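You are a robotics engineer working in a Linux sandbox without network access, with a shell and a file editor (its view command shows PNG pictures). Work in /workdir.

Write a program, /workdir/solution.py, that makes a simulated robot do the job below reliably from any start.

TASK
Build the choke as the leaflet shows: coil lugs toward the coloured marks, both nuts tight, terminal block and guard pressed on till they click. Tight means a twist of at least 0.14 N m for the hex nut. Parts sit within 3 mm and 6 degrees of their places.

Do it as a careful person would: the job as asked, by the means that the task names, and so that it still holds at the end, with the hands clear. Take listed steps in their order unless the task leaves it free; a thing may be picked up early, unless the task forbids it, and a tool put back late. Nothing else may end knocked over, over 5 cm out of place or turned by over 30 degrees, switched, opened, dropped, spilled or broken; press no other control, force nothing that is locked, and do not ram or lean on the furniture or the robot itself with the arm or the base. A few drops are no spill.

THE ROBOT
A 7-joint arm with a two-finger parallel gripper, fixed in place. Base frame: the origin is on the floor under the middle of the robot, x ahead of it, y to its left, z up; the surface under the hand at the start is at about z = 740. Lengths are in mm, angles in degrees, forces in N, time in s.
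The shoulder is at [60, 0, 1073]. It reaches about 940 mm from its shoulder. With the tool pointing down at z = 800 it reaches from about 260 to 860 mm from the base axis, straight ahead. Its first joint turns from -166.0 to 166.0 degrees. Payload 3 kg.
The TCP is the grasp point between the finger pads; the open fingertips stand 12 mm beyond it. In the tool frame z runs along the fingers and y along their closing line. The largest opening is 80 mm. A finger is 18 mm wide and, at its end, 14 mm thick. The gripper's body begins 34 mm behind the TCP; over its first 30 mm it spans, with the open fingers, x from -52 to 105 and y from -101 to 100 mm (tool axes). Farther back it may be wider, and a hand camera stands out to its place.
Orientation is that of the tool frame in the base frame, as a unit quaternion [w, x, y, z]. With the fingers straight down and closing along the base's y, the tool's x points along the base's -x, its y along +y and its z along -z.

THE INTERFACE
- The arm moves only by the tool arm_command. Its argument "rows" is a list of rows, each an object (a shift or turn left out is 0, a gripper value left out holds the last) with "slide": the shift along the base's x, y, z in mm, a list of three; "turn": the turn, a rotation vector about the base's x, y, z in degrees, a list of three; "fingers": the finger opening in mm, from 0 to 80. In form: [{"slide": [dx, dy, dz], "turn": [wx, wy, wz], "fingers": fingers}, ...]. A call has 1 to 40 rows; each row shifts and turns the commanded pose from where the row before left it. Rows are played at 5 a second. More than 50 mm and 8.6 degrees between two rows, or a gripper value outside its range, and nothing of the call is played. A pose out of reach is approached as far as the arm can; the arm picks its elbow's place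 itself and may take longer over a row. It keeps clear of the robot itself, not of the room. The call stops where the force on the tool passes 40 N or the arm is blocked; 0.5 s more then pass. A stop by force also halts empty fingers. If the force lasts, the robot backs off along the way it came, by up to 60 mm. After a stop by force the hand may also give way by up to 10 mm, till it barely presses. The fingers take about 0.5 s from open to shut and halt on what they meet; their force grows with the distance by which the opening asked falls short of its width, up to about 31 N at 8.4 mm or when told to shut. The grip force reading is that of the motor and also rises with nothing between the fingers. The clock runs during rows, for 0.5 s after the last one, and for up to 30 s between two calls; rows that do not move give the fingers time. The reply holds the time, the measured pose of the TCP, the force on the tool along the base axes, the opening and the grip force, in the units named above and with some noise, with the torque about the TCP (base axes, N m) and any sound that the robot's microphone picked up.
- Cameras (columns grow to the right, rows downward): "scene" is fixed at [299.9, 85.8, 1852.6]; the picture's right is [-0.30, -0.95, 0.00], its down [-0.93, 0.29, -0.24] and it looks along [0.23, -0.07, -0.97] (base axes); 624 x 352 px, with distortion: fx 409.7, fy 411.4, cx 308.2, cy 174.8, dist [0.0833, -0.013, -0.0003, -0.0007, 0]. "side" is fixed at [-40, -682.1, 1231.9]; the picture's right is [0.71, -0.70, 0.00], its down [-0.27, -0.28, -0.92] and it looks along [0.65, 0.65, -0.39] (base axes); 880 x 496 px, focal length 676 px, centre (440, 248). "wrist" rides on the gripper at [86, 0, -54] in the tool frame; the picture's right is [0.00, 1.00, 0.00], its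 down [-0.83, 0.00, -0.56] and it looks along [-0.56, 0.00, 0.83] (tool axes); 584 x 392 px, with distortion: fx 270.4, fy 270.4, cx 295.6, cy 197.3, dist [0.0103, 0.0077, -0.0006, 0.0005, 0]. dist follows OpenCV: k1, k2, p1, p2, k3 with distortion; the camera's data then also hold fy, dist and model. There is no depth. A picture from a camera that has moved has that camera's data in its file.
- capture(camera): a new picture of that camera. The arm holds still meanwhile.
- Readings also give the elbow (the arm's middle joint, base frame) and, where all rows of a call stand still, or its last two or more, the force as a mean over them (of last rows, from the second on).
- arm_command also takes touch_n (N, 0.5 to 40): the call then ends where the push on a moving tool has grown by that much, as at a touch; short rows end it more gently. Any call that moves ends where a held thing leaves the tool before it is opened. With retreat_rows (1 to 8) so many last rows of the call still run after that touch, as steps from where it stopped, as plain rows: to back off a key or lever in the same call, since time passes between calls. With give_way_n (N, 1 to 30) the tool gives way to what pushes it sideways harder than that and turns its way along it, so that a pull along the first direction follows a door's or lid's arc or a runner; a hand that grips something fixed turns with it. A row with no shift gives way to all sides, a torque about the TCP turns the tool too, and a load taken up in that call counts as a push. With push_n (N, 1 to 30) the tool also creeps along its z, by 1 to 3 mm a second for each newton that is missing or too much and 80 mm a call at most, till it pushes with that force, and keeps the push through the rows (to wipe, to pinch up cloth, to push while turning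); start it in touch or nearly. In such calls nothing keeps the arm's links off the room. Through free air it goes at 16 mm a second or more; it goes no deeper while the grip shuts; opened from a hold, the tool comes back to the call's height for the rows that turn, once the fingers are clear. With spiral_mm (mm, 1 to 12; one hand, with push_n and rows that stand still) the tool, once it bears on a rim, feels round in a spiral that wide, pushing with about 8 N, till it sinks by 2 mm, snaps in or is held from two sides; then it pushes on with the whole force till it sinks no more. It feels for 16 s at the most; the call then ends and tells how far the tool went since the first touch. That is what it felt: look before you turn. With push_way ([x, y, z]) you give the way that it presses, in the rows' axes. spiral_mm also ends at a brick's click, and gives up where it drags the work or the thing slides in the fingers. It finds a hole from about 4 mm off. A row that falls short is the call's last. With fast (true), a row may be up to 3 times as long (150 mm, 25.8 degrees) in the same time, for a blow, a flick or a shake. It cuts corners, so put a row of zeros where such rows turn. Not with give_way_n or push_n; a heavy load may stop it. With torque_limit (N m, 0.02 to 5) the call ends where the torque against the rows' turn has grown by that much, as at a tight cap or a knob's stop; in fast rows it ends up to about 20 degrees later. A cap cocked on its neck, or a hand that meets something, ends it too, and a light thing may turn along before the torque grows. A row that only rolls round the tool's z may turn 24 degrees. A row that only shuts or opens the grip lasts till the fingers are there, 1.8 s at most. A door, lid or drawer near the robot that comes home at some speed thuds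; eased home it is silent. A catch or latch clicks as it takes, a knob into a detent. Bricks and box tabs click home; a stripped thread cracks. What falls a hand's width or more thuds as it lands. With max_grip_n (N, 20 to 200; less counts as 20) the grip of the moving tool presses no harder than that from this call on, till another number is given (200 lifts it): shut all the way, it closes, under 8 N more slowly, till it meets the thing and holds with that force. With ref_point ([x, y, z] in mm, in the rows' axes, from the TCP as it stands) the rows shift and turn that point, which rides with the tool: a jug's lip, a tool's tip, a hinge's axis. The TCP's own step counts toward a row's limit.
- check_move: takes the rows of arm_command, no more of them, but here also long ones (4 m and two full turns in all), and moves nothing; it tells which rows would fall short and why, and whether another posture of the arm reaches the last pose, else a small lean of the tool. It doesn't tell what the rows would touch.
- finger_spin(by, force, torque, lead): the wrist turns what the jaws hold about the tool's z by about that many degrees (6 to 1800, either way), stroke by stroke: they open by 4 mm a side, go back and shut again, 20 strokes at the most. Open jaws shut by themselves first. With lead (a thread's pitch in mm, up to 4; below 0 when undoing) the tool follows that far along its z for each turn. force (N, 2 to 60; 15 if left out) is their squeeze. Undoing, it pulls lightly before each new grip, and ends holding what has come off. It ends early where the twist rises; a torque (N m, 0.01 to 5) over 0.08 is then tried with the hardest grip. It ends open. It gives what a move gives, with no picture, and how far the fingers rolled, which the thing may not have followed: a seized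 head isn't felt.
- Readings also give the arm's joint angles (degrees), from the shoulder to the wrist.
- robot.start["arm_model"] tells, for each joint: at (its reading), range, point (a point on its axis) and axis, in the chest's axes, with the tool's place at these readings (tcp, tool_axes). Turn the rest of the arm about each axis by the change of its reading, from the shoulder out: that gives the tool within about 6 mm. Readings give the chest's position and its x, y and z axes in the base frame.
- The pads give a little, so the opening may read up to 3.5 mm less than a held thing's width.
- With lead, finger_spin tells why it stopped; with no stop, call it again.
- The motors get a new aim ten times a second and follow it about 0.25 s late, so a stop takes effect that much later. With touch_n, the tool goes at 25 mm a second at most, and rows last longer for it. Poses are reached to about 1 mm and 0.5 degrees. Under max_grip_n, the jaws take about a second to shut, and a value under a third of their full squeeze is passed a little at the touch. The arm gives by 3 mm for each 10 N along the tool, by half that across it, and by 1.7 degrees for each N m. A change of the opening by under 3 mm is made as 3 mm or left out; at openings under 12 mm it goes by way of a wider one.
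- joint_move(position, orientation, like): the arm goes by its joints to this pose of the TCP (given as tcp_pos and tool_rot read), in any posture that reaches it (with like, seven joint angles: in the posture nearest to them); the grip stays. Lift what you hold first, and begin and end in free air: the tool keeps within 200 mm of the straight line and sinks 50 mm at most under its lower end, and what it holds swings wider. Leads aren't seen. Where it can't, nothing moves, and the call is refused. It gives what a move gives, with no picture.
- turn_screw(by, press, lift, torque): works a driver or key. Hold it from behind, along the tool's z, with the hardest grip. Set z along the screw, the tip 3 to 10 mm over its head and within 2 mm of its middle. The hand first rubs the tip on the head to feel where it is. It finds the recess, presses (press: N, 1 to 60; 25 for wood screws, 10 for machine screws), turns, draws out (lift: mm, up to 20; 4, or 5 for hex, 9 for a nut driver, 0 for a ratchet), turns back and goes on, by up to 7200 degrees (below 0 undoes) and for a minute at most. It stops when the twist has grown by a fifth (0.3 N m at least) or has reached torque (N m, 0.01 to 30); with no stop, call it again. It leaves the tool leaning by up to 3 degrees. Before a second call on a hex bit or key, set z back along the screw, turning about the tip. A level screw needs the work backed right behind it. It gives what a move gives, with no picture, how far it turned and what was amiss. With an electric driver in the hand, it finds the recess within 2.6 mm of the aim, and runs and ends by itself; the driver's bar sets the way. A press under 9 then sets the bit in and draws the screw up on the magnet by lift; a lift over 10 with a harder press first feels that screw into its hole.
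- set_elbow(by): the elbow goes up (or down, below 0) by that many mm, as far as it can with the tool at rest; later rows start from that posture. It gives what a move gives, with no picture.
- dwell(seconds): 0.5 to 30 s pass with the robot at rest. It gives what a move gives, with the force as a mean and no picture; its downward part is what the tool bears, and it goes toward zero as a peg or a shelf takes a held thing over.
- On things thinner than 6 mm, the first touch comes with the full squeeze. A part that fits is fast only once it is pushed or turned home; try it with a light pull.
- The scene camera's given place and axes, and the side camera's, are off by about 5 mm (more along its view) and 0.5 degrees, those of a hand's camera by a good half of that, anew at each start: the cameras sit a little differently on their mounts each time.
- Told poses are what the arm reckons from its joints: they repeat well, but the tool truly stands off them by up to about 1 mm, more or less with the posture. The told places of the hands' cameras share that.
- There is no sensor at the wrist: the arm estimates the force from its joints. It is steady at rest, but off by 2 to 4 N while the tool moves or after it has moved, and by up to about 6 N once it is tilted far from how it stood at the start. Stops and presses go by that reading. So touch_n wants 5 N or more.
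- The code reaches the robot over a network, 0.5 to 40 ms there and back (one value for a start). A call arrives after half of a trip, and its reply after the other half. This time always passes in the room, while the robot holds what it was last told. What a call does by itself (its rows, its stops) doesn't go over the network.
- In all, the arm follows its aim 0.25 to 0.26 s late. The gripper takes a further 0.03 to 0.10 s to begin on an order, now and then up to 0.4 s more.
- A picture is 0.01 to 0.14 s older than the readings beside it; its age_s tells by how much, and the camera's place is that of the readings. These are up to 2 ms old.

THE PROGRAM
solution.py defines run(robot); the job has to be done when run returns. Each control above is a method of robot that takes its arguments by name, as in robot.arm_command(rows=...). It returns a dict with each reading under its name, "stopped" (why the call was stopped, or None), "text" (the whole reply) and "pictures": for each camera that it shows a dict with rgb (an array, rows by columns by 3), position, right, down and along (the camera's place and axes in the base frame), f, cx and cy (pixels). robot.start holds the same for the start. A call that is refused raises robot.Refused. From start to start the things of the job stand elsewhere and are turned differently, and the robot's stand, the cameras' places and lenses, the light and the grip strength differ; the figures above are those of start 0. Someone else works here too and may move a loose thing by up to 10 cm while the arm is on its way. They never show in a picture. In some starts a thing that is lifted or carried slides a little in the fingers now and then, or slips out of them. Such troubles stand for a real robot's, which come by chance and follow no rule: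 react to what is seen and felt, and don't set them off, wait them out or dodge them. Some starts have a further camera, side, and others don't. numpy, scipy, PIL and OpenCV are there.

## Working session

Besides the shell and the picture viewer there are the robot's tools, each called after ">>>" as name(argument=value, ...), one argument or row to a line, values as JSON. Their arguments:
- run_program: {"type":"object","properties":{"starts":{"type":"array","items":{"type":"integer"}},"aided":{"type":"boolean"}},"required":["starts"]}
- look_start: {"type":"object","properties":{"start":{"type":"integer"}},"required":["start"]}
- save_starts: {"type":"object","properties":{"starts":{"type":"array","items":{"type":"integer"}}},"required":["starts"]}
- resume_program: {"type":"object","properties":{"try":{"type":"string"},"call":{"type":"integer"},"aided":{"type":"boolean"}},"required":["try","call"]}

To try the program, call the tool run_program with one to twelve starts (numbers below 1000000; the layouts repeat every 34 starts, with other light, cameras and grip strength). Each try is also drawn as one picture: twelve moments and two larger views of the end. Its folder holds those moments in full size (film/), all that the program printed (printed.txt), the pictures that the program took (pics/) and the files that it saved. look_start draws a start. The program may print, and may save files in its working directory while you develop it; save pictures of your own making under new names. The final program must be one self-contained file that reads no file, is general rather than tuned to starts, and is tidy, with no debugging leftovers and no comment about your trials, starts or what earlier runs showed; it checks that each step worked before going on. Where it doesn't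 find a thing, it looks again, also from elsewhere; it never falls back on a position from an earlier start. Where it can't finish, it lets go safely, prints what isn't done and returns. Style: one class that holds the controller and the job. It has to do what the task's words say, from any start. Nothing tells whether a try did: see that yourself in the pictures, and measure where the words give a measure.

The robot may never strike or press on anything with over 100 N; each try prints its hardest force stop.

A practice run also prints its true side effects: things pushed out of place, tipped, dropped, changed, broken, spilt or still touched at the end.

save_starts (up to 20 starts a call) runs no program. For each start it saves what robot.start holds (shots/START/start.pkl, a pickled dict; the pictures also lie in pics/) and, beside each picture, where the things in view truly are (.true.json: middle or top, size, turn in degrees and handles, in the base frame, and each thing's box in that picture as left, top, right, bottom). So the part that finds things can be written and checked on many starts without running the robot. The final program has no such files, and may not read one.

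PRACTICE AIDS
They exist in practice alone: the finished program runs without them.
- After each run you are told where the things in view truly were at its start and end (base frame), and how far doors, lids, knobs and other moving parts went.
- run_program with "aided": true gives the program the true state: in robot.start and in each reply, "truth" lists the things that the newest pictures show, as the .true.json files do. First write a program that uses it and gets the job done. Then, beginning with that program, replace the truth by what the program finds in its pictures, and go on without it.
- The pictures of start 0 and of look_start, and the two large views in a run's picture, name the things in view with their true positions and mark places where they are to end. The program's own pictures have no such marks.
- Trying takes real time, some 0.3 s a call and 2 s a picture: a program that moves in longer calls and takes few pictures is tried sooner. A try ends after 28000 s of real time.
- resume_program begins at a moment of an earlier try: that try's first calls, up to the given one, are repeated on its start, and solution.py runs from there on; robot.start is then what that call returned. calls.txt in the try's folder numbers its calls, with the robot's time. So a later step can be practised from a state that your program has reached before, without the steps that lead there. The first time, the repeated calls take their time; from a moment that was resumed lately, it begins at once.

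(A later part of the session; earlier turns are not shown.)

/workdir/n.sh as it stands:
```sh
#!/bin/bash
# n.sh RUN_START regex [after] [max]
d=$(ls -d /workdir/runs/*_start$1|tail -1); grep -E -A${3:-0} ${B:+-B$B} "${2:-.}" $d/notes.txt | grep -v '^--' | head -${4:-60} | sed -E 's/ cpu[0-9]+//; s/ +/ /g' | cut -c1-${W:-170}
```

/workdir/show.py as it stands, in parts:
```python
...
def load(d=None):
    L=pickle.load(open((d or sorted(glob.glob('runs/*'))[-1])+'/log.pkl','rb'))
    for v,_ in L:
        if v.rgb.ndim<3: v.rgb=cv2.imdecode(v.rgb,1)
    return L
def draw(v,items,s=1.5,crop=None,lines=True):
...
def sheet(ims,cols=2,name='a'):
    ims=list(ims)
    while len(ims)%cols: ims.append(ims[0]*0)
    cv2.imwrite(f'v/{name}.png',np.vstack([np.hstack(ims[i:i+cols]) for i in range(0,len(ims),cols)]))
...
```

```bash
cd /workdir && awk '$1>=415' runs/024_start44/notes.txt | cut -c1-200 | sed -E 's/ cpu[0-9]+//; s/ +/ /g' | grep -v posture | head -50; python show.py runs/024_start44 73 74 75 78 79 81
```

```text
419 c233 v72 DROP coil [206. -54. 178. 0. -0. 21.]
421 c234 v72 heard thud
421 c234 v72 SETBACK the coil slipped out of the fingers
421 c235 v72 STEP green coil
432 c241 v75 gone coil [450.79 571.37 767.03]
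432 c241 v75 found coil red [471.08 583.61 762.88 -0.02 -0.23 -0.26] 0.85 1.38
432 c241 v75 found coil None [475.7 391.14 784.97 51.47 98.45 99.85] 0.89 0.23
447 c243 v76 inspect coil red [ 47.84 -16.09 -7.55 138.65 112.32 -6.09] 0.75 ((-0.04 0.17) (-0.04 0.17) (0.29 0.09))
454 c245 v77 inspect coil None [-0.62 -0.02 -0.18 -0.02 -0.53 -1.32] 0.38 ((-0.05 0.11))
462 c247 v78 inspect coil green [ 4.89 74.36 -20.1 98.95 -109.09 27.5 ] 0.57 ((-0.05 0.30) (-0.04 0.07))
462 c247 v78 direct None
462 c247 v78 move coil None
462 c247 v78 move coil None
462 c247 v78 push coil (True [-39.37 27.46 1.23 0.07 -2.77 0.06] [ 55.01 601.06 808.86 30. 0. -0. ])
478 c248 v78 stop None [410.6 485.3 868.5] (8.10 -24.10 14.10) [ 55. 25. -0. 116. 0. 39. -30.]
478 c248 v78 SETBACK the arm was stopped on its way
481 c250 v78 stop None [404.8 493.2 894. ] (0.30 0.00 0.10) [ 55. 23. 0. 116. -0. 42. -30.]
482 c251 v78 STEP green coil
485 c253 v79 inspect coil None [ 28.05 1.91 16.05 153.25 6.66 -86.23] 0.88 ((0.13 0.23) (-0.01 0.17) (0.13 0.17))
494 c255 v80 inspect coil green [ -13.81 -3.51 66.63 -154.19 -4.32 80.59] 0.61 ((-0.01 0.45) (0.13 0.24) (0.12 0.22))
502 c257 v81 inspect coil green [ 0.05 -0.31 0.02 -0.14 -0.01 -0.13] 0.62 ((-0.01 0.60) (0.01 0.45) (-0.00 0.41))
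502 c257 v81 direct None
502 c257 v81 move coil None
502 c257 v81 move coil None
502 c257 v81 push coil (True [-27.43 -8.76 -1.11 -0.25 -0.7 0. ] [ 57.68 624.13 811.23 30. 0. -0. ])
522 c261 v82 stop stopped in row 8: changed by as much as was asked [392.8 528.4 817.7] (-0.80 -0.10 2.60) [ 54. 34. 4. 110. -4. 35. -27.]
524 c262 v82 stop None [363.3 522.1 828.6] (9.70 10.80 13.50) [ 56. 30. 4. 116. -5. 34. -25.]
526 c263 v82 stop None [359. 516.6 849.6] (0.20 -0.20 1.00) [ 55. 27. 5. 117. -4. 36. -25.]
528 c265 v83 inspect coil green [-16.15 1.86 23.31 124.47 124.72 5.02] 0.72 ((0.01 0.34) (-0.04 0.19) (-0.04 0.19))
536 c267 v84 inspect coil green [ 0.22 1.17 -0.07 0.24 0.28 179.89] 0.45 ((0.00 0.32) (0.03 0.28) (-0.01 0.26))
545 c269 v85 inspect coil green [ -1.26 -0.23 0.11 0.81 0.53 178.69] 0.45 ((0.01 0.35) (-0.01 0.34) (-0.01 0.24))
563 c275 v88 fallen coil (([ 132. 14. 46. -17. -118. -122.] 0.53 0.32) ([178. -27. 36. -85. 24. -28.] 0.59 0.28))
596 c277 v89 inspect coil yellow [-7.82 1.65 -2.56 -3.57 1.24 3.96] 0.44 ((0.09 0.09))
605 c279 v90 inspect coil green [-40.24 2.94 -39.27 168.83 -37.99 45.25] 0.53 ((-0.05 0.15) (0.09 0.05))
614 c281 v91 inspect coil None [ 71.75 -7.62 -13.32 -103.63 108.67 -18.31] 0.54 ((-0.17 0.42) (-0.05 0.19))
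627 c283 v92 inspect coil red [ 0.32 -0.34 0.99 -0.02 0.19 -0.09] 0.87 ((1.00 0.52) (1.00 0.52) (-1.00 0.23))
635 c285 v93 inspect coil red [-0.28 0.24 -0.55 0. -0.08 0.04] 0.82 ((1.00 0.93) (1.00 0.93) (-1.00 0.44))
644 c287 v94 inspect coil red [ 0.07 -0.08 0.01 -0.04 0.08 0.03] 0.80 ((1.00 1.36) (1.00 1.36) (-1.00 0.65))
766 c358 v127 SETBACK no coil is to be found
769 c359 v127 STEP green coil
879 c429 v160 SETBACK no coil is to be found
881 c430 v160 STEP green coil
994 c502 v193 SETBACK no coil is to be found
996 c503 v193 STEP green coil
1110 c576 v226 SETBACK no coil is to be found
1112 c577 v226 STEP green coil
1227 c650 v259 SETBACK no coil is to be found
1229 c651 v259 STEP green coil
1344 c725 v292 SETBACK no coil is to be found
1347 c727 v292 END
```

View /workdir/v/a.png

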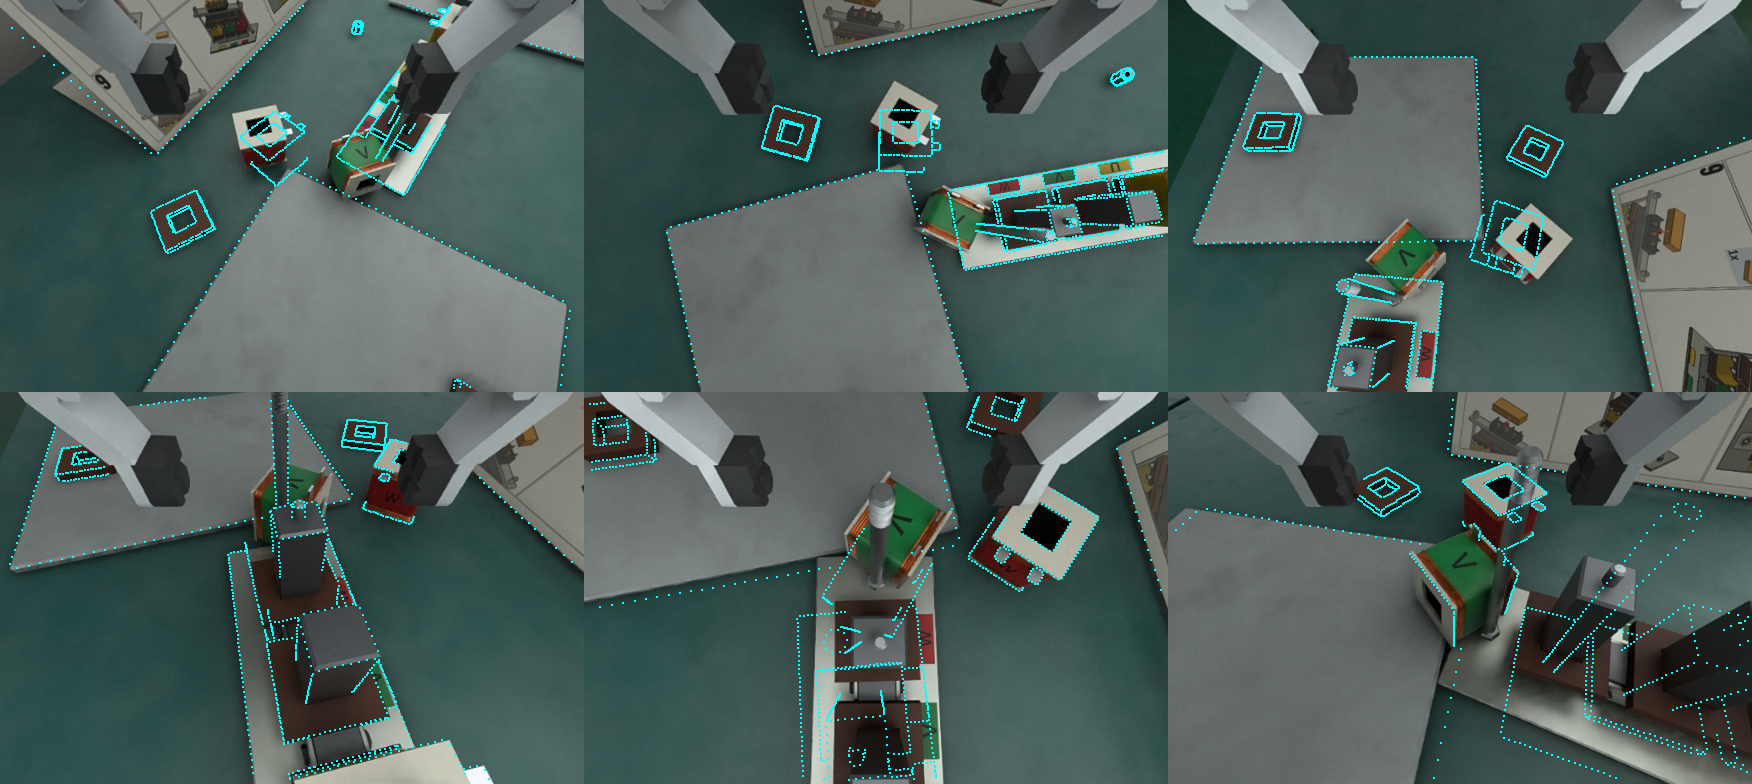

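```bash
cd /workdir && for s in 37 47; do echo == $s; ./n.sh $s 'STEP bar' 45 45 | grep -v posture | cut -c1-190; done
```

```text
== 37
== 47
```

```bash
cd /workdir && for s in 37 47; do echo == $s; grep -A45 -m1 'STEP.*bar' runs/024_start$s/notes.txt | grep -v posture | sed -E 's/ cpu[0-9]+//; s/ +/ /g' | cut -c1-170; done
```

```text
== 37
513 c310 v89 STEP clamp bar
519 c313 v90 inspect bar None [ 0.11 -0.28 -0.33 -0.06 0.02 0.01] 0.89 ((1.00 0.47) (-1.00 0.27))
519 c313 v90 direct None
519 c313 v90 move bar None
519 c313 v90 move bar None
519 c313 v90 push bar (False [ 62.74 -35.32 0.35 -0.32 0.16 -0. ] [ 36.08 711.38 754. -65.46 -0. -0. ])
538 c321 v92 inspect bar None [ -14.44 2.48 5.2 -179.52 0.7 0.96] 0.73 ((-1.00 0.28) (1.00 0.05))
538 c321 v92 direct None
538 c321 v92 move bar None
538 c321 v92 move bar None
538 c321 v92 push bar (True [-98.98 31.92 -0.46 140.62 -84.51 1.51] [ 22.28 827.41 767.56 29.85 9.95 -17.35])
583 c327 v93 stop None [703.1 353.5 786.5] (-0.40 -4.10 0.20) [ 15. 51. 15. 95. -6. 18. -24.]
586 c329 v94 inspect bar None [ 20.48 -3.27 -3.94 -17.03 -0.44 1.55] 0.78 ((1.00 0.22) (0.94 0.00))
586 c329 v94 direct None
586 c329 v94 move bar None
586 c329 v94 move bar None
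586 c329 v94 push bar None
591 c331 v95 inspect nut None [-11.74 -0.1 0.09 0.06 0.07 0.94] 0.83 ((1.00 0.39) (1.00 -0.02))
591 c331 v95 move nut (13 0 27 [0. 0. 1.] [ 75.22 560.63 762.02 64.78 0. -0. ])
596 c333 v96 before grasp [ 0.26 -0.06 -0.4 0.03 -0.01 0.57] 0.77
601 c337 v96 grip 12.50 33.80
613 c341 v96 stop stopped in row 6: changed by as much as was asked [202.7 539.4 762.3] (-1.60 -2.40 1.50) [ 46. 38. 27. 120. -37. 30. -39.]
620 c345 v97 inspect bar None [-0.38 -0.24 0.03 0.03 -0.1 0.06] 0.81 ((1.00 0.23))
620 c345 v97 direct None
620 c345 v97 move bar None
620 c345 v97 move bar None
620 c345 v97 push bar None
620 c345 v97 SETBACK the bar lies so that the hand cannot take it
626 c348 v97 STEP clamp bar
629 c350 v98 inspect bar None [-0.29 0.17 -0.08 2.22 0.09 0. ] 0.92 ((1.00 0.28) (-0.17 0.13) (0.00 0.13))
633 c352 v99 inspect bar None [ 0.1 -0.01 -0.25 -1.61 -0.05 -0.02] 0.84 ((1.00 0.48))
637 c354 v100 inspect bar None [ 0.11 -0.01 0.11 -0.2 -0.01 0. ] 0.80 ((1.00 0.67))
637 c354 v100 direct None
637 c354 v100 move bar None
637 c354 v100 move bar None
637 c354 v100 push bar None
637 c354 v100 SETBACK the bar lies so that the hand cannot take it
643 c357 v100 STEP clamp bar
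645 c359 v101 inspect bar None [ 0.18 -0. 0.09 -0.33 0.03 -0.04] 0.74 ((1.00 0.20) (1.00 0.20))
651 c361 v102 inspect bar None [-0.2 -0.05 -0.11 0.61 -0.05 0.03] 0.80 ((1.00 0.45))
655 c363 v103 inspect bar None [ 0.02 -0.02 0.02 -0.39 0.04 0. ] 0.80 ((1.00 0.68) (0.92 0.21))
655 c363 v103 direct None
655 c363 v103 move bar None
655 c363 v103 move bar None
655 c363 v103 push bar None
== 47
1136 c529 v164 STEP clamp bar
1142 c532 v165 inspect bar None [ 0.6 -0.63 -0.33 0.19 0.2 -0.2 ] 0.72 ((1.00 0.35) (-1.00 0.26) (-1.00 0.17))
1142 c532 v165 direct None
1142 c532 v165 move bar None
1142 c532 v165 move bar None
1142 c532 v165 push bar (True [-48.02 -30.88 0.37 -0.47 0.8 28. ] [ 26.36 877.42 762.55 0. 0. -31. ])
1154 c536 v166 stop stopped in row 11: changed by as much as was asked [846. 390.5 763. ] (-2.30 -0.10 1.10) [25. 86. 5. 33. -6. 30. 2.]
1158 c537 v166 stop None [788.3 348.1 755. ] (1.10 0.00 2.10) [22. 64. 3. 77. -8. 8. 4.]
1162 c540 v167 inspect bar None [ -2.25 -14.39 -0.08 -0.87 0.22 -21.35] 0.74 ((1.00 0.36) (-1.00 0.19) (1.00 -0.01))
1162 c540 v167 direct None
1162 c540 v167 move bar None
1162 c540 v167 move bar None
1162 c540 v167 push bar (True [-16.45 -10.85 0.08 -0.44 0.78 16. ] [ 30.32 840.05 762.21 29.85 9.96 -17.35])
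1174 c544 v168 stop stopped in row 11: changed by as much as was asked [785. 423.8 762.4] (-0.10 0.80 1.50) [ 21. 77. 16. 46. -6. 41. -34.]
1182 c548 v169 inspect bar None [ 0.38 5.7 -0.25 -0.93 -0.07 -1.72] 0.71 ((1.00 0.34) (-1.00 0.16))
1182 c548 v169 direct None
1182 c548 v169 move bar None
1182 c548 v169 move bar None
1182 c548 v169 push bar (True [13.27 14.57 0.25 -0.75 0.57 16. ] [ 21.88 825.9 762.58 0. -0. -31. ])
1192 c552 v170 stop stopped in row 10: changed by as much as was asked [824.5 307.6 762.9] (-0.60 0.90 2.10) [20. 66. 2. 71. -6. 11. 4.]
1199 c556 v171 inspect bar None [ -3.1 -0.14 5.93 -179.73 8.19 0.32] 0.67 ((-1.00 0.18) (1.00 0.01))
1199 c556 v171 direct None
1199 c556 v171 move bar None
1199 c556 v171 move bar None
1199 c556 v171 push bar (False [-17.18 -27.99 0.91 -2.69 3.43 16.01] [ 31.81 824.76 763.89 18.74 4.82 -14.2 ])
1244 c564 v173 inspect bar None [10.46 -3.81 1.88 -2.31 -0.97 18.86] 0.60 ((-1.00 0.12) (-1.00 -0.00))
1248 c566 v174 inspect bar None [ -6.28 4.42 6.09 177.11 -0.4 -0.72] 0.61 ((1.00 0.43) (-1.00 0.26) (-1.00 0.03))
1255 c568 v175 inspect bar None [-0.19 0.09 0.28 -0.78 -0.29 0.15] 0.67 ((1.00 0.75) (1.00 0.74))
1255 c568 v175 direct None
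1255 c568 v175 move bar None
1255 c568 v175 move bar None
1255 c568 v175 push bar (True [ 9.85 27.06 0.41 -1.34 1.11 0. ] [ 24.99 801.41 761.94 0. -0. -20. ])
1266 c572 v176 stop stopped in row 9: changed by as much as was asked [786.3 338.8 762.4] (0.50 0.20 3.80) [21. 63. 6. 72. -9. 25. 5.]
1272 c576 v177 inspect bar None [ 1.28 8.61 5.65 -179.79 -4.24 0.24] 0.67 ((-1.00 0.18) (1.00 -0.00))
1272 c576 v177 direct None
1272 c576 v177 move bar None
1272 c576 v177 move bar None
1272 c576 v177 push bar (False [-18.21 -22.31 6.98 -44.42 39.35 0.39] [ 27.03 833.33 755.92 23.74 6.04 -13.73])
1315 c584 v179 inspect bar None [ 3.05 -13.83 1.1 9.94 -0.1 -3.64] 0.31 ((-0.35 0.01))
1327 c590 v182 gone nut [604.82 161.61 753.98]
1327 c590 v182 found bar None [773.89 334.02 743.43 -0.21 -0.82 138.03] 0.75 0.61
1342 c596 v185 gone block [676.61 70.9 753.31]
1342 c596 v185 fallen nut (([ 392. -273. 17. 38. 95. 107.] 0.64 0.74) ([ 293. -204. 13. 0. 0. -119.] 0.59 0.71))
1365 c602 v188 gone guard [771.77 167.7 752.74]
1365 c602 v188 found guard None [767.96 162.06 752.87 8.71 -5.36 150.21] 0.67 0.90
```

```bash
cd /workdir && python - <<'E'
from show import *
A=load('runs/024_start37'); B=load('runs/024_start47')
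sheet([draw(*A[i][:2],s=1) for i in (90,92,94)]+[draw(*B[i][:2],s=1) for i in (165,167,171)])
E
```

```text
(no output)
```

View /workdir/v/a.png

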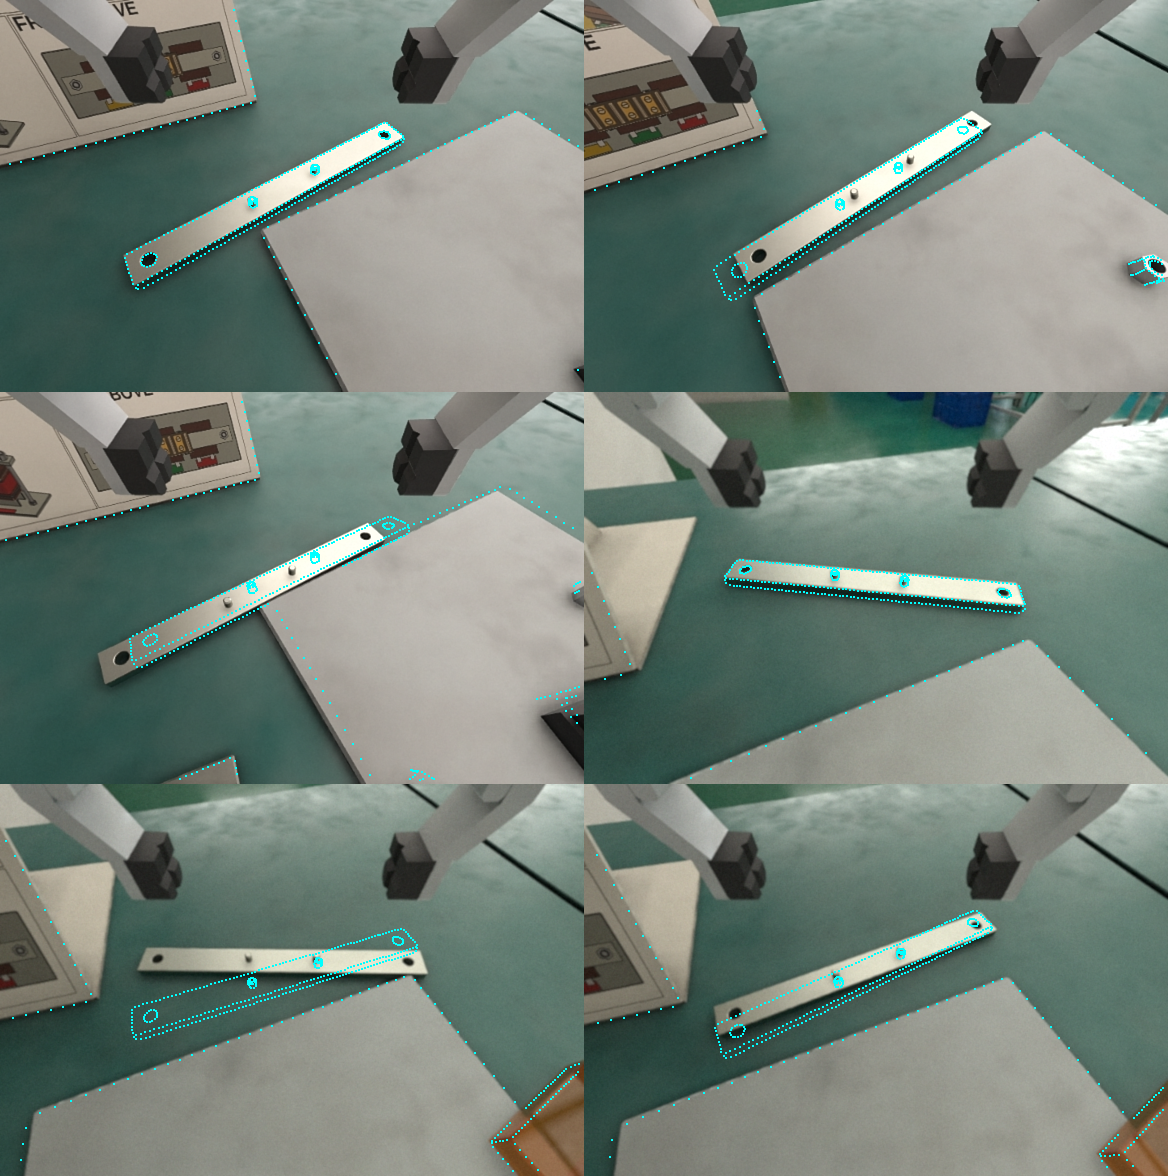

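```bash
cd /workdir && cat src/c_vision.py; sed -n 1,100p src/d_search.py; cat dry.py | head -60
```

```text
# ---------------------------------------------------------------- fitting shapes to pictures

def make_view(picture, mount, opening):
    """A wrist picture.  mount: how the camera truly sits against its told place."""
    u, _, vt = np.linalg.svd(np.array([picture['right'], picture['down'], picture['along']], float).T)
    told = pose(u @ vt, picture['position'])
    return SimpleNamespace(
        rgb=picture['rgb'], told=told, camera=told @ mount, tool=told @ inv(CAMERA), opening=round(opening),
        size=np.array(picture['rgb'].shape[1::-1]), centre=np.array([picture['cx'], picture['cy']]),
        focal=np.array([picture['f'], picture.get('fy', picture['f'])]),
        dist=np.array(picture.get('dist', np.zeros(5)), float), blockers=[])


def lens(view, points):
    """The pixels of points given in the camera's frame."""
    x, y = np.moveaxis(np.clip(points[..., :2] / np.maximum(points[..., 2:], 1.), -3, 3), -1, 0)
    k1, k2, p1, p2, k3 = view.dist
    r2 = np.minimum(x * x + y * y, 2.2)
    gain = 1 + r2 * (k1 + r2 * (k2 + r2 * k3))
    return view.centre + view.focal * np.stack([x * gain + 2 * p1 * x * y + p2 * (r2 + 2 * x * x),
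                                                y * gain + p1 * (r2 + 2 * y * y) + 2 * p2 * x * y], -1)


def project(view, points):
    return lens(view, apply(inv(view.camera), points))


def sample(image, pixels):
    """The image's values at a grid of pixels."""
    return cv2.remap(image, np.asarray(pixels, np.float32), None, cv2.INTER_LINEAR, borderMode=cv2.BORDER_REPLICATE)


def in_sight(view, points, others=()):
    """Which points of the room are in the picture, with neither the hand nor another thing before them."""
    local = apply(inv(view.camera), points)
    pixels = lens(view, local)
    seen = (local[:, 2] > 25) & (pixels > 4).all(1) & (pixels < view.size - 5).all(1)
    eye = view.camera[:3, 3]
    blockers = [(fingers(view.opening), view.tool, 1.)] + [(o.shape, o.pose, .8) for o in (*view.blockers, *others)]
    for shape, T, grow in blockers:
        if seen.any():
            rays = points[seen] - eye
            nearest = np.clip(rays @ (T[:3, 3] - eye) / (rays * rays).sum(1), 0, 1)
            if np.linalg.norm(eye + rays * nearest[:, None] - T[:3, 3], axis=1).min() < shape.radius + 2:
                seen[seen] = ~hidden(shape, apply(inv(T), eye), apply(inv(T), points[seen]), grow)
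    return seen


def seen_edges(view, shape, T, others=()):
    """The points and directions, in its own frame, of those edges of a shape that the view shows."""
    eye = apply(inv(T), view.camera[:3, 3])
    points, directions = outline(shape, eye)
    seen = ~hidden(shape, eye, points, -.3)
    seen[seen] = in_sight(view, apply(T, points[seen]), others)
    return points[seen], directions[seen]


def match_edges(view, C, points, directions, reach):
    """Looks across each edge for the picture's edge, at most reach pixels off.  C: the shape in the camera's frame.

    Gives the pixels found, the normals, and a weight from 0 to 1 for how plain each edge is.
    """
    pixels = lens(view, apply(C, points))
    tangent = unit(lens(view, apply(C, points + .5 * directions)) - pixels)
    normal = tangent[:, ::-1] * (1, -1)
    across = np.arange(-reach - 1.5, reach + 1.6, .5)
    grid = pixels[:, None] + across[None, :, None] * normal[:, None]
    profile = sum(sample(view.rgb, grid + k * tangent[:, None]).astype(np.float32) for k in (-1, 0, 1)) / 3
    profile = (profile[:, 2:] + 2 * profile[:, 1:-1] + profile[:, :-2]) / 4
    slope = np.linalg.norm(profile[:, 2:] - profile[:, :-2], axis=2)
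    across, inner = across[3:-3], slope[:, 1:-1]
    peak = (inner >= slope[:, :-2]) & (inner > slope[:, 2:])
    best = (peak * inner / (inner + 15) * np.exp(-(across / reach) ** 2)).argmax(1)
    rows = np.arange(len(best))
    a, b, c = slope[rows, best], slope[rows, best + 1], slope[rows, best + 2]
    offset = across[best] + .25 * np.clip((a - c) / np.minimum(a - 2 * b + c, -1e-6), -1, 1)
    return pixels + offset[:, None] * normal, normal, peak[rows, best] * b * b / (b * b + 50)


def edge_terms(view, C, points, found, normal):
    """The misses in pixels, and how they change with a twist of the shape and with one of the camera."""
    local = apply(C, points)
    miss = ((lens(view, local) - found) * normal).sum(1)
    side = normal * view.focal / local[:, 2:]
    push = np.c_[side, -(side * local[:, :2]).sum(1) / local[:, 2]]
    own = push @ C[:3, :3]
    return miss, np.c_[own, np.radians(np.cross(points, own))], -np.c_[push, np.radians(np.cross(local, push))]


LOOSE, RESTING, LEVEL = (10, 10, 5, 10, 10, 10), (10, 10, .5, .4, .4, 10), (30, 30, .05, .01, .01, 10)


def fit(shape, T, views, reaches=(4, 2.5, 1.5), spread=LOOSE, others=(), axes=np.eye(3)):
    """Moves a shape from pose T till its edges lie on those in the views.

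    spread: how far it may plausibly be from there, along and about the base's axes, or others that are given.
    Gives the pose, the share of its edges in sight that were found (of all, and of those that run crosswise to
    its x), and how much they speak for that pose.
    """
    expected, to_axes = T, np.kron(np.eye(2), axes.T @ T[:3, :3])
    stiffness = to_axes.T @ np.diag(.5 / np.square(spread)) @ to_axes
    for reach in reaches:
        matches, crosswise = [], []
        for view in views:
            points, directions = seen_edges(view, shape, T, others)
            if len(points) > 8:
                matches.append((view, points, *match_edges(view, inv(view.camera) @ T, points, directions, reach)))
                crosswise.extend(np.abs(directions[:, 0]) < .95)
        if not matches:
            return SimpleNamespace(pose=T, share=0., crosswise=0., proof=0.)
        plain = np.concatenate([m[4] for m in matches])
        for _ in range(3):
            terms = [edge_terms(view, inv(view.camera) @ T, points, found, normal)
                     for view, points, found, normal, _ in matches]
            miss, J = (np.concatenate([t[k] for t in terms]) for k in (0, 1))
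            weighted = J.T * plain / (1 + (miss / (reach / 4)) ** 2)
            T = T @ twist(-np.linalg.solve(weighted @ J + stiffness,
                                           weighted @ miss + stiffness @ untwist(inv(expected) @ T)))
    hits = plain * np.exp(-(miss / .8) ** 2)
    return SimpleNamespace(pose=T, share=hits.mean(), crosswise=hits[crosswise].sum() / max(sum(crosswise), 1),
                           proof=(hits - .25).sum())


def calibrate(core, T, views, mount):
    """Finds the core's pose together with how the camera sits on the hand, from views all round the core."""
    stiffness = np.diag(.5 / np.square([30, 30, 2, .2, .2, 30, 3, 3, 3, .4, .4, .4]))
    expected = T
    for reach in (6, 4, 3, 2, 1.5, 1.5):
        matches = []
        for view in views:
            view.camera = view.told @ mount
            points, directions = seen_edges(view, core, T)
            if len(points) > 8:
                matches.append((view, points, *match_edges(view, inv(view.camera) @ T, points, directions, reach)))
        plain = np.concatenate([m[4] for m in matches])
        for _ in range(3):
            terms = [edge_terms(view, inv(view.told @ mount) @ T, points, found, normal)
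                     for view, points, found, normal, _ in matches]
            miss, J = np.concatenate([t[0] for t in terms]), np.concatenate([np.c_[t[1], t[2]] for t in terms])
            weighted = J.T * plain / (1 + (miss / (reach / 4)) ** 2) / 10
            off = np.r_[untwist(inv(expected) @ T), untwist(mount)]
            change = -np.linalg.solve(weighted @ J + stiffness, weighted @ miss + stiffness @ off)
            T, mount = T @ twist(change[:6]), mount @ twist(change[6:])
    return T, mount, (plain * np.exp(-(miss / .8) ** 2)).mean()


# ---------------------------------------------------------------- finding things in pictures

def ground_grid(middle, size, cell):
    """A level grid round a point.  It runs along the base's x from column to column."""
    counts = np.array([next_fast_len(int(s / cell)) for s in size])
    return SimpleNamespace(corner=np.asarray(middle[:2]) - counts * cell / 2, cell=cell, counts=counts)


def from_above(views, grid, z):
    """Lays the views onto a level plane.  Gives its colours, its edges and where it was seen.

    An edge is a complex number: twice the angle of its normal, and up to 1 long for how plain it is.
    """
    x, y = np.meshgrid(*(grid.corner[k] + grid.cell * np.arange(grid.counts[k]) for k in (0, 1)))
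    colours, edges, total = np.zeros((*x.shape, 3), np.float32), np.zeros(x.shape, np.complex64), np.zeros(x.shape)
    for view in views:
        eye = view.camera[:3, 3]
        near = np.hypot(x - eye[0], y - eye[1]) < 1.5 * (eye[2] - z)
        if not near.any():
            continue
        box = tuple(slice(k.min(), k.max() + 1) for k in np.nonzero(near))
        local = apply(inv(view.camera), np.stack([x[box], y[box], np.full(x[box].shape, z)], -1))
        pixels = lens(view, local)
        seen = near[box] & (local[..., 2] > 30) & (sample(free_pixels(view), pixels) > 250)
        weight = cv2.GaussianBlur(cv2.erode(seen.astype(np.float32), np.ones((5, 5))), (5, 5), 0) * seen
        weight *= (200 / np.linalg.norm(local, axis=-1)) ** 8
        rgb = sample(cv2.GaussianBlur(view.rgb, (0, 0), .8), pixels).astype(np.float32)
        gx, gy = (cv2.Sobel(np.log(rgb + 20), -1, *order, scale=1 / 8) for order in ((1, 0), (0, 1)))
        slope = (gx * gx - gy * gy).sum(2) + 2j * (gx * gy).sum(2)
        edges[box] += weight * slope / (np.abs(slope) + .004)
        colours[box] += weight[..., None] * rgb
        total[box] += weight
    divisor = np.maximum(total, 1e-12).astype(np.float32)
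    return SimpleNamespace(colours=colours / divisor[..., None], edges=edges / divisor, seen=total > 1e-9, grid=grid, z=z)


def free_pixels(view):
    """A mask of the picture without its rim and the fingers."""
    mask = np.zeros(view.size[::-1], np.uint8)
    mask[2:-2, 2:-2] = 255
    for solid in fingers(view.opening).solids:
        hull = cv2.convexHull(project(view, apply(view.tool, solid)).astype(np.int32))
        cv2.fillConvexPoly(mask, hull, 0)
        cv2.polylines(mask, [hull], True, 0, 14)
    return mask


def top_edges(shape, lie):
    """The level edges that stand out most from above, for a shape that lies so: their points, directions and height."""
    seen = ~hidden(shape, apply(inv(lie), 1e4 * UP), shape.points, -.3)
    points, directions = apply(lie, shape.points[seen]), apply(lie, shape.directions[seen])
    z = np.where(np.abs(directions[:, 2]) < .3, points[:, 2], -1e3)
    level = max(z[z > -1e3], key=lambda h: (np.abs(z - h) < 2.5).sum() * (100 + h))
    keep = np.abs(z - level) < 6
    return points[keep, :2] @ (1, 1j), directions[keep, :2] @ (1, 1j), level


def likely_places(plan, points, directions, full_turn):
    """Slides and turns a pattern of edges over a plan.  Gives (score, x, y, heading), the best first."""
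    cell, (width, height) = plan.grid.cell, plan.grid.counts
    spectrum = fft2(plan.edges)
    best, best_turn = np.zeros((height, width), np.float32), np.zeros((height, width), np.float32)
    for a in np.linspace(0, full_turn, int(np.radians(full_turn) * np.abs(points).max() / cell / 2.5) + 2, False):
        spin = np.exp(1j * np.radians(a))
        pattern = np.zeros((height, width), np.complex64)
        cells = points * spin / cell
        np.add.at(pattern, (np.round(cells.imag).astype(int) % height, np.round(cells.real).astype(int) % width),
                  -(directions * spin) ** 2 / len(points))
        score = ifft2(spectrum * fft2(pattern).conj()).real
        best_turn[score > best] = a
        best = np.maximum(best, score)
    rows, columns = np.nonzero((best > .12) & (best >= cv2.dilate(best, np.ones((9, 9)))))
    return sorted(zip(best[rows, columns], *(plan.grid.corner + cell * np.c_[columns, rows]).T, best_turn[rows, columns]),
                  reverse=True)


def colours_at(views, points, others=()):
    """The colours that the views show at points of the room."""
    pixels = [project(view, points[in_sight(view, points, others)]) for view in views]
    return np.concatenate([sample(v.rgb, p[None])[0] for v, p in zip(views, pixels) if len(p)] + [np.zeros((0, 3))])


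def paint_shares(colours, grey):
    """The share that each paint has among some colours.  grey: how the boards look in this light."""
    r, g, b = ((colours + 3) / grey).T
    red, blue = np.log(r / g), np.log(b / g)
    paints = {'pale': (np.abs(red) < .22) & (np.abs(blue) < .35) & (g > .3),
              'grey': (np.abs(red) < .13) & (np.abs(blue) < .22) & (g > .2),
              'cream': (red > -.02) & (red < .2) & (blue < -.03) & (blue > -.4) & (g > .45),
              'black': (r + g + b < 1.6) & (np.abs(red) < .2),
              'brown': (red > .12) & (blue < -.05)}
    return {name: hits.sum() / max(len(colours), 1) for name, hits in paints.items()}


def hues_at(views, points, others, grey):
    """How far the colours at some points lean from grey toward yellow, green and red."""
    r, g, b = ((colours_at(views, points, others) + 3) / grey).T
    tint = (np.log(r / g) + 1j * np.log(b / g)).sum() / max(len(g), 1)
    return {name: (tint * np.exp(-1j * np.radians(hue))).real for name, hue in HUES.items()}

"""Dry run of the planner on recorded worlds, without vision or physics."""
import sys,pickle,glob,time,io,contextlib
import sol,dev
from sol import *
class Fake:
    class Refused(Exception): pass
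    def __init__(s,start): s.start=start; s.n=0; s.rows=0
class Dry(dev.Dev):
    verbose=False
    def note(self,*w):
        if w[0] in('direct','move','SETBACK','STEP','push') or self.verbose:
            self.lines.append(' '.join(map(dev.fmt,w)))
    def follow(self,path,opening=None,**o):
        if path: self.aim=self.tool=path[-1]; self.robot.rows+=len(path)+2.5
        if opening is not None: self.opening=opening or self.want
        self.reply=dict(self.reply,grasp_force=31.,heard='snap',stopped=None)
        return True
    def snap(self):
        if self.held: self.held.pose=self.tool@inv(self.grasp)
        return None
    def take(self,part,g): self.want=g.width-.5; return super().take(part,g)
    def measure(self,kind,T,views,but=None):
        o=thing(kind,T); o.share=o.proof=.8; return o
    def inspect(self,part):
        self.look_at(part.pose[:3,3],160+part.shape.radius/2,but=part); part.views=[None]; return part
    def forget_moved(self,views): return []
    def look_in_hand(self,view): pass
    def settle(self,goal): self.follow([goal])
    def insert(self,step,home,lift): self.follow([shift(z=lift)@home]); self.clicked=True
    def fasten(self,step): self.see_nut=lambda *a,**k:0; self.rise(40); self.go_to_nut(step); self.rise(40)
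    def search_bench(self): raise RuntimeError('search')
    def search_lost(self): return True
    def mend_posture(self): pass
sol.fit=lambda shape,T,*a,**k: SimpleNamespace(pose=T,share=.8,proof=100.)
START=pickle.load(open('shots/0/start.pkl','rb'))
def make(state):
    b=Dry(Fake(START)); b.lines=[]; b.rng=np.random.default_rng(0); b.states={}; b.log=[]; b.want=0; b.restore(state); b.tool=b.aim; return b
def world(n):
    fs=sorted(glob.glob(f'v/state{n}.pkl'))
    if fs: return pickle.load(open(fs[0],'rb'))
    W=[dict(kind=k,pose=T,colour=c,margin=2. if k=='core' else m,seated=False,name=None,held=False) for k,T,c,m in pickle.load(open(f'v/world{n}.pkl','rb'))]
    return dict(ground=[d for d in W if 'board' in d['kind']],things=[d for d in W if 'board' not in d['kind']],aim=shift(400,0,1050)@DOWN,mount=np.eye(4),grey=0,grasp=None,width=None)
def state_at(d,call): return next(s for k,s in pickle.load(open(f'runs/{d}/states.pkl','rb')).items() if k[1]==call)
def dry(n,state=None):
    b=make(state or world(n)); t=time.process_time(); bad=[]
    for st in STEPS:
        if st.name in b.built: continue
        with contextlib.redirect_stdout(io.StringIO()): ok=b.attempt(st.name,lambda:b.do(st),2)
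        if not ok:
            bad.append(st.name+': '+b.lines[-1][8:]); P=[o for o in b.things if o.kind==st.kind and not o.seated and o.colour==st.colour]
            o=b.held or (P[0] if P else thing(st.kind,np.eye(4)))
            if not P and not b.held: b.things.append(o)
            else: bad[-1]+=f' r={np.hypot(o.pose[0,3]-60,o.pose[1,3]):.0f} in core {(inv(b.core.pose)@o.pose)[:3,3].round()} up {upward(o)}'
            b.held=None; o.pose=b.core.pose@st.seat; o.seated=True; o.margin=.3; b.built[st.name]=o
    mv=[l.split()[1]+'('+l.split()[2][1:]+','+l.split()[3]+')' if l[0]=='m' else ('DRAG ' if 'True' in l else 'PUSH ')+l.split()[1] for l in b.lines if l.startswith(('move','push')) and 'None' not in l]
    return b,f"{n}: cpu {time.process_time()-t:.0f} motion {b.robot.rows/5:.0f}s setbacks {sum(l.startswith('SETB') for l in b.lines)} {' '.join(mv)}"+''.join('\n    FAIL '+x for x in bad)
if __name__=='__main__':
    from multiprocessing import Pool
    ns=[int(a) for a in sys.argv[1].split(',')] if sys.argv[1]!='all' else sorted({int(''.join(filter(str.isdigit,f))) for f in glob.glob('v/world*.pkl')+glob.glob('v/state*.pkl')})
    def one(n):
```

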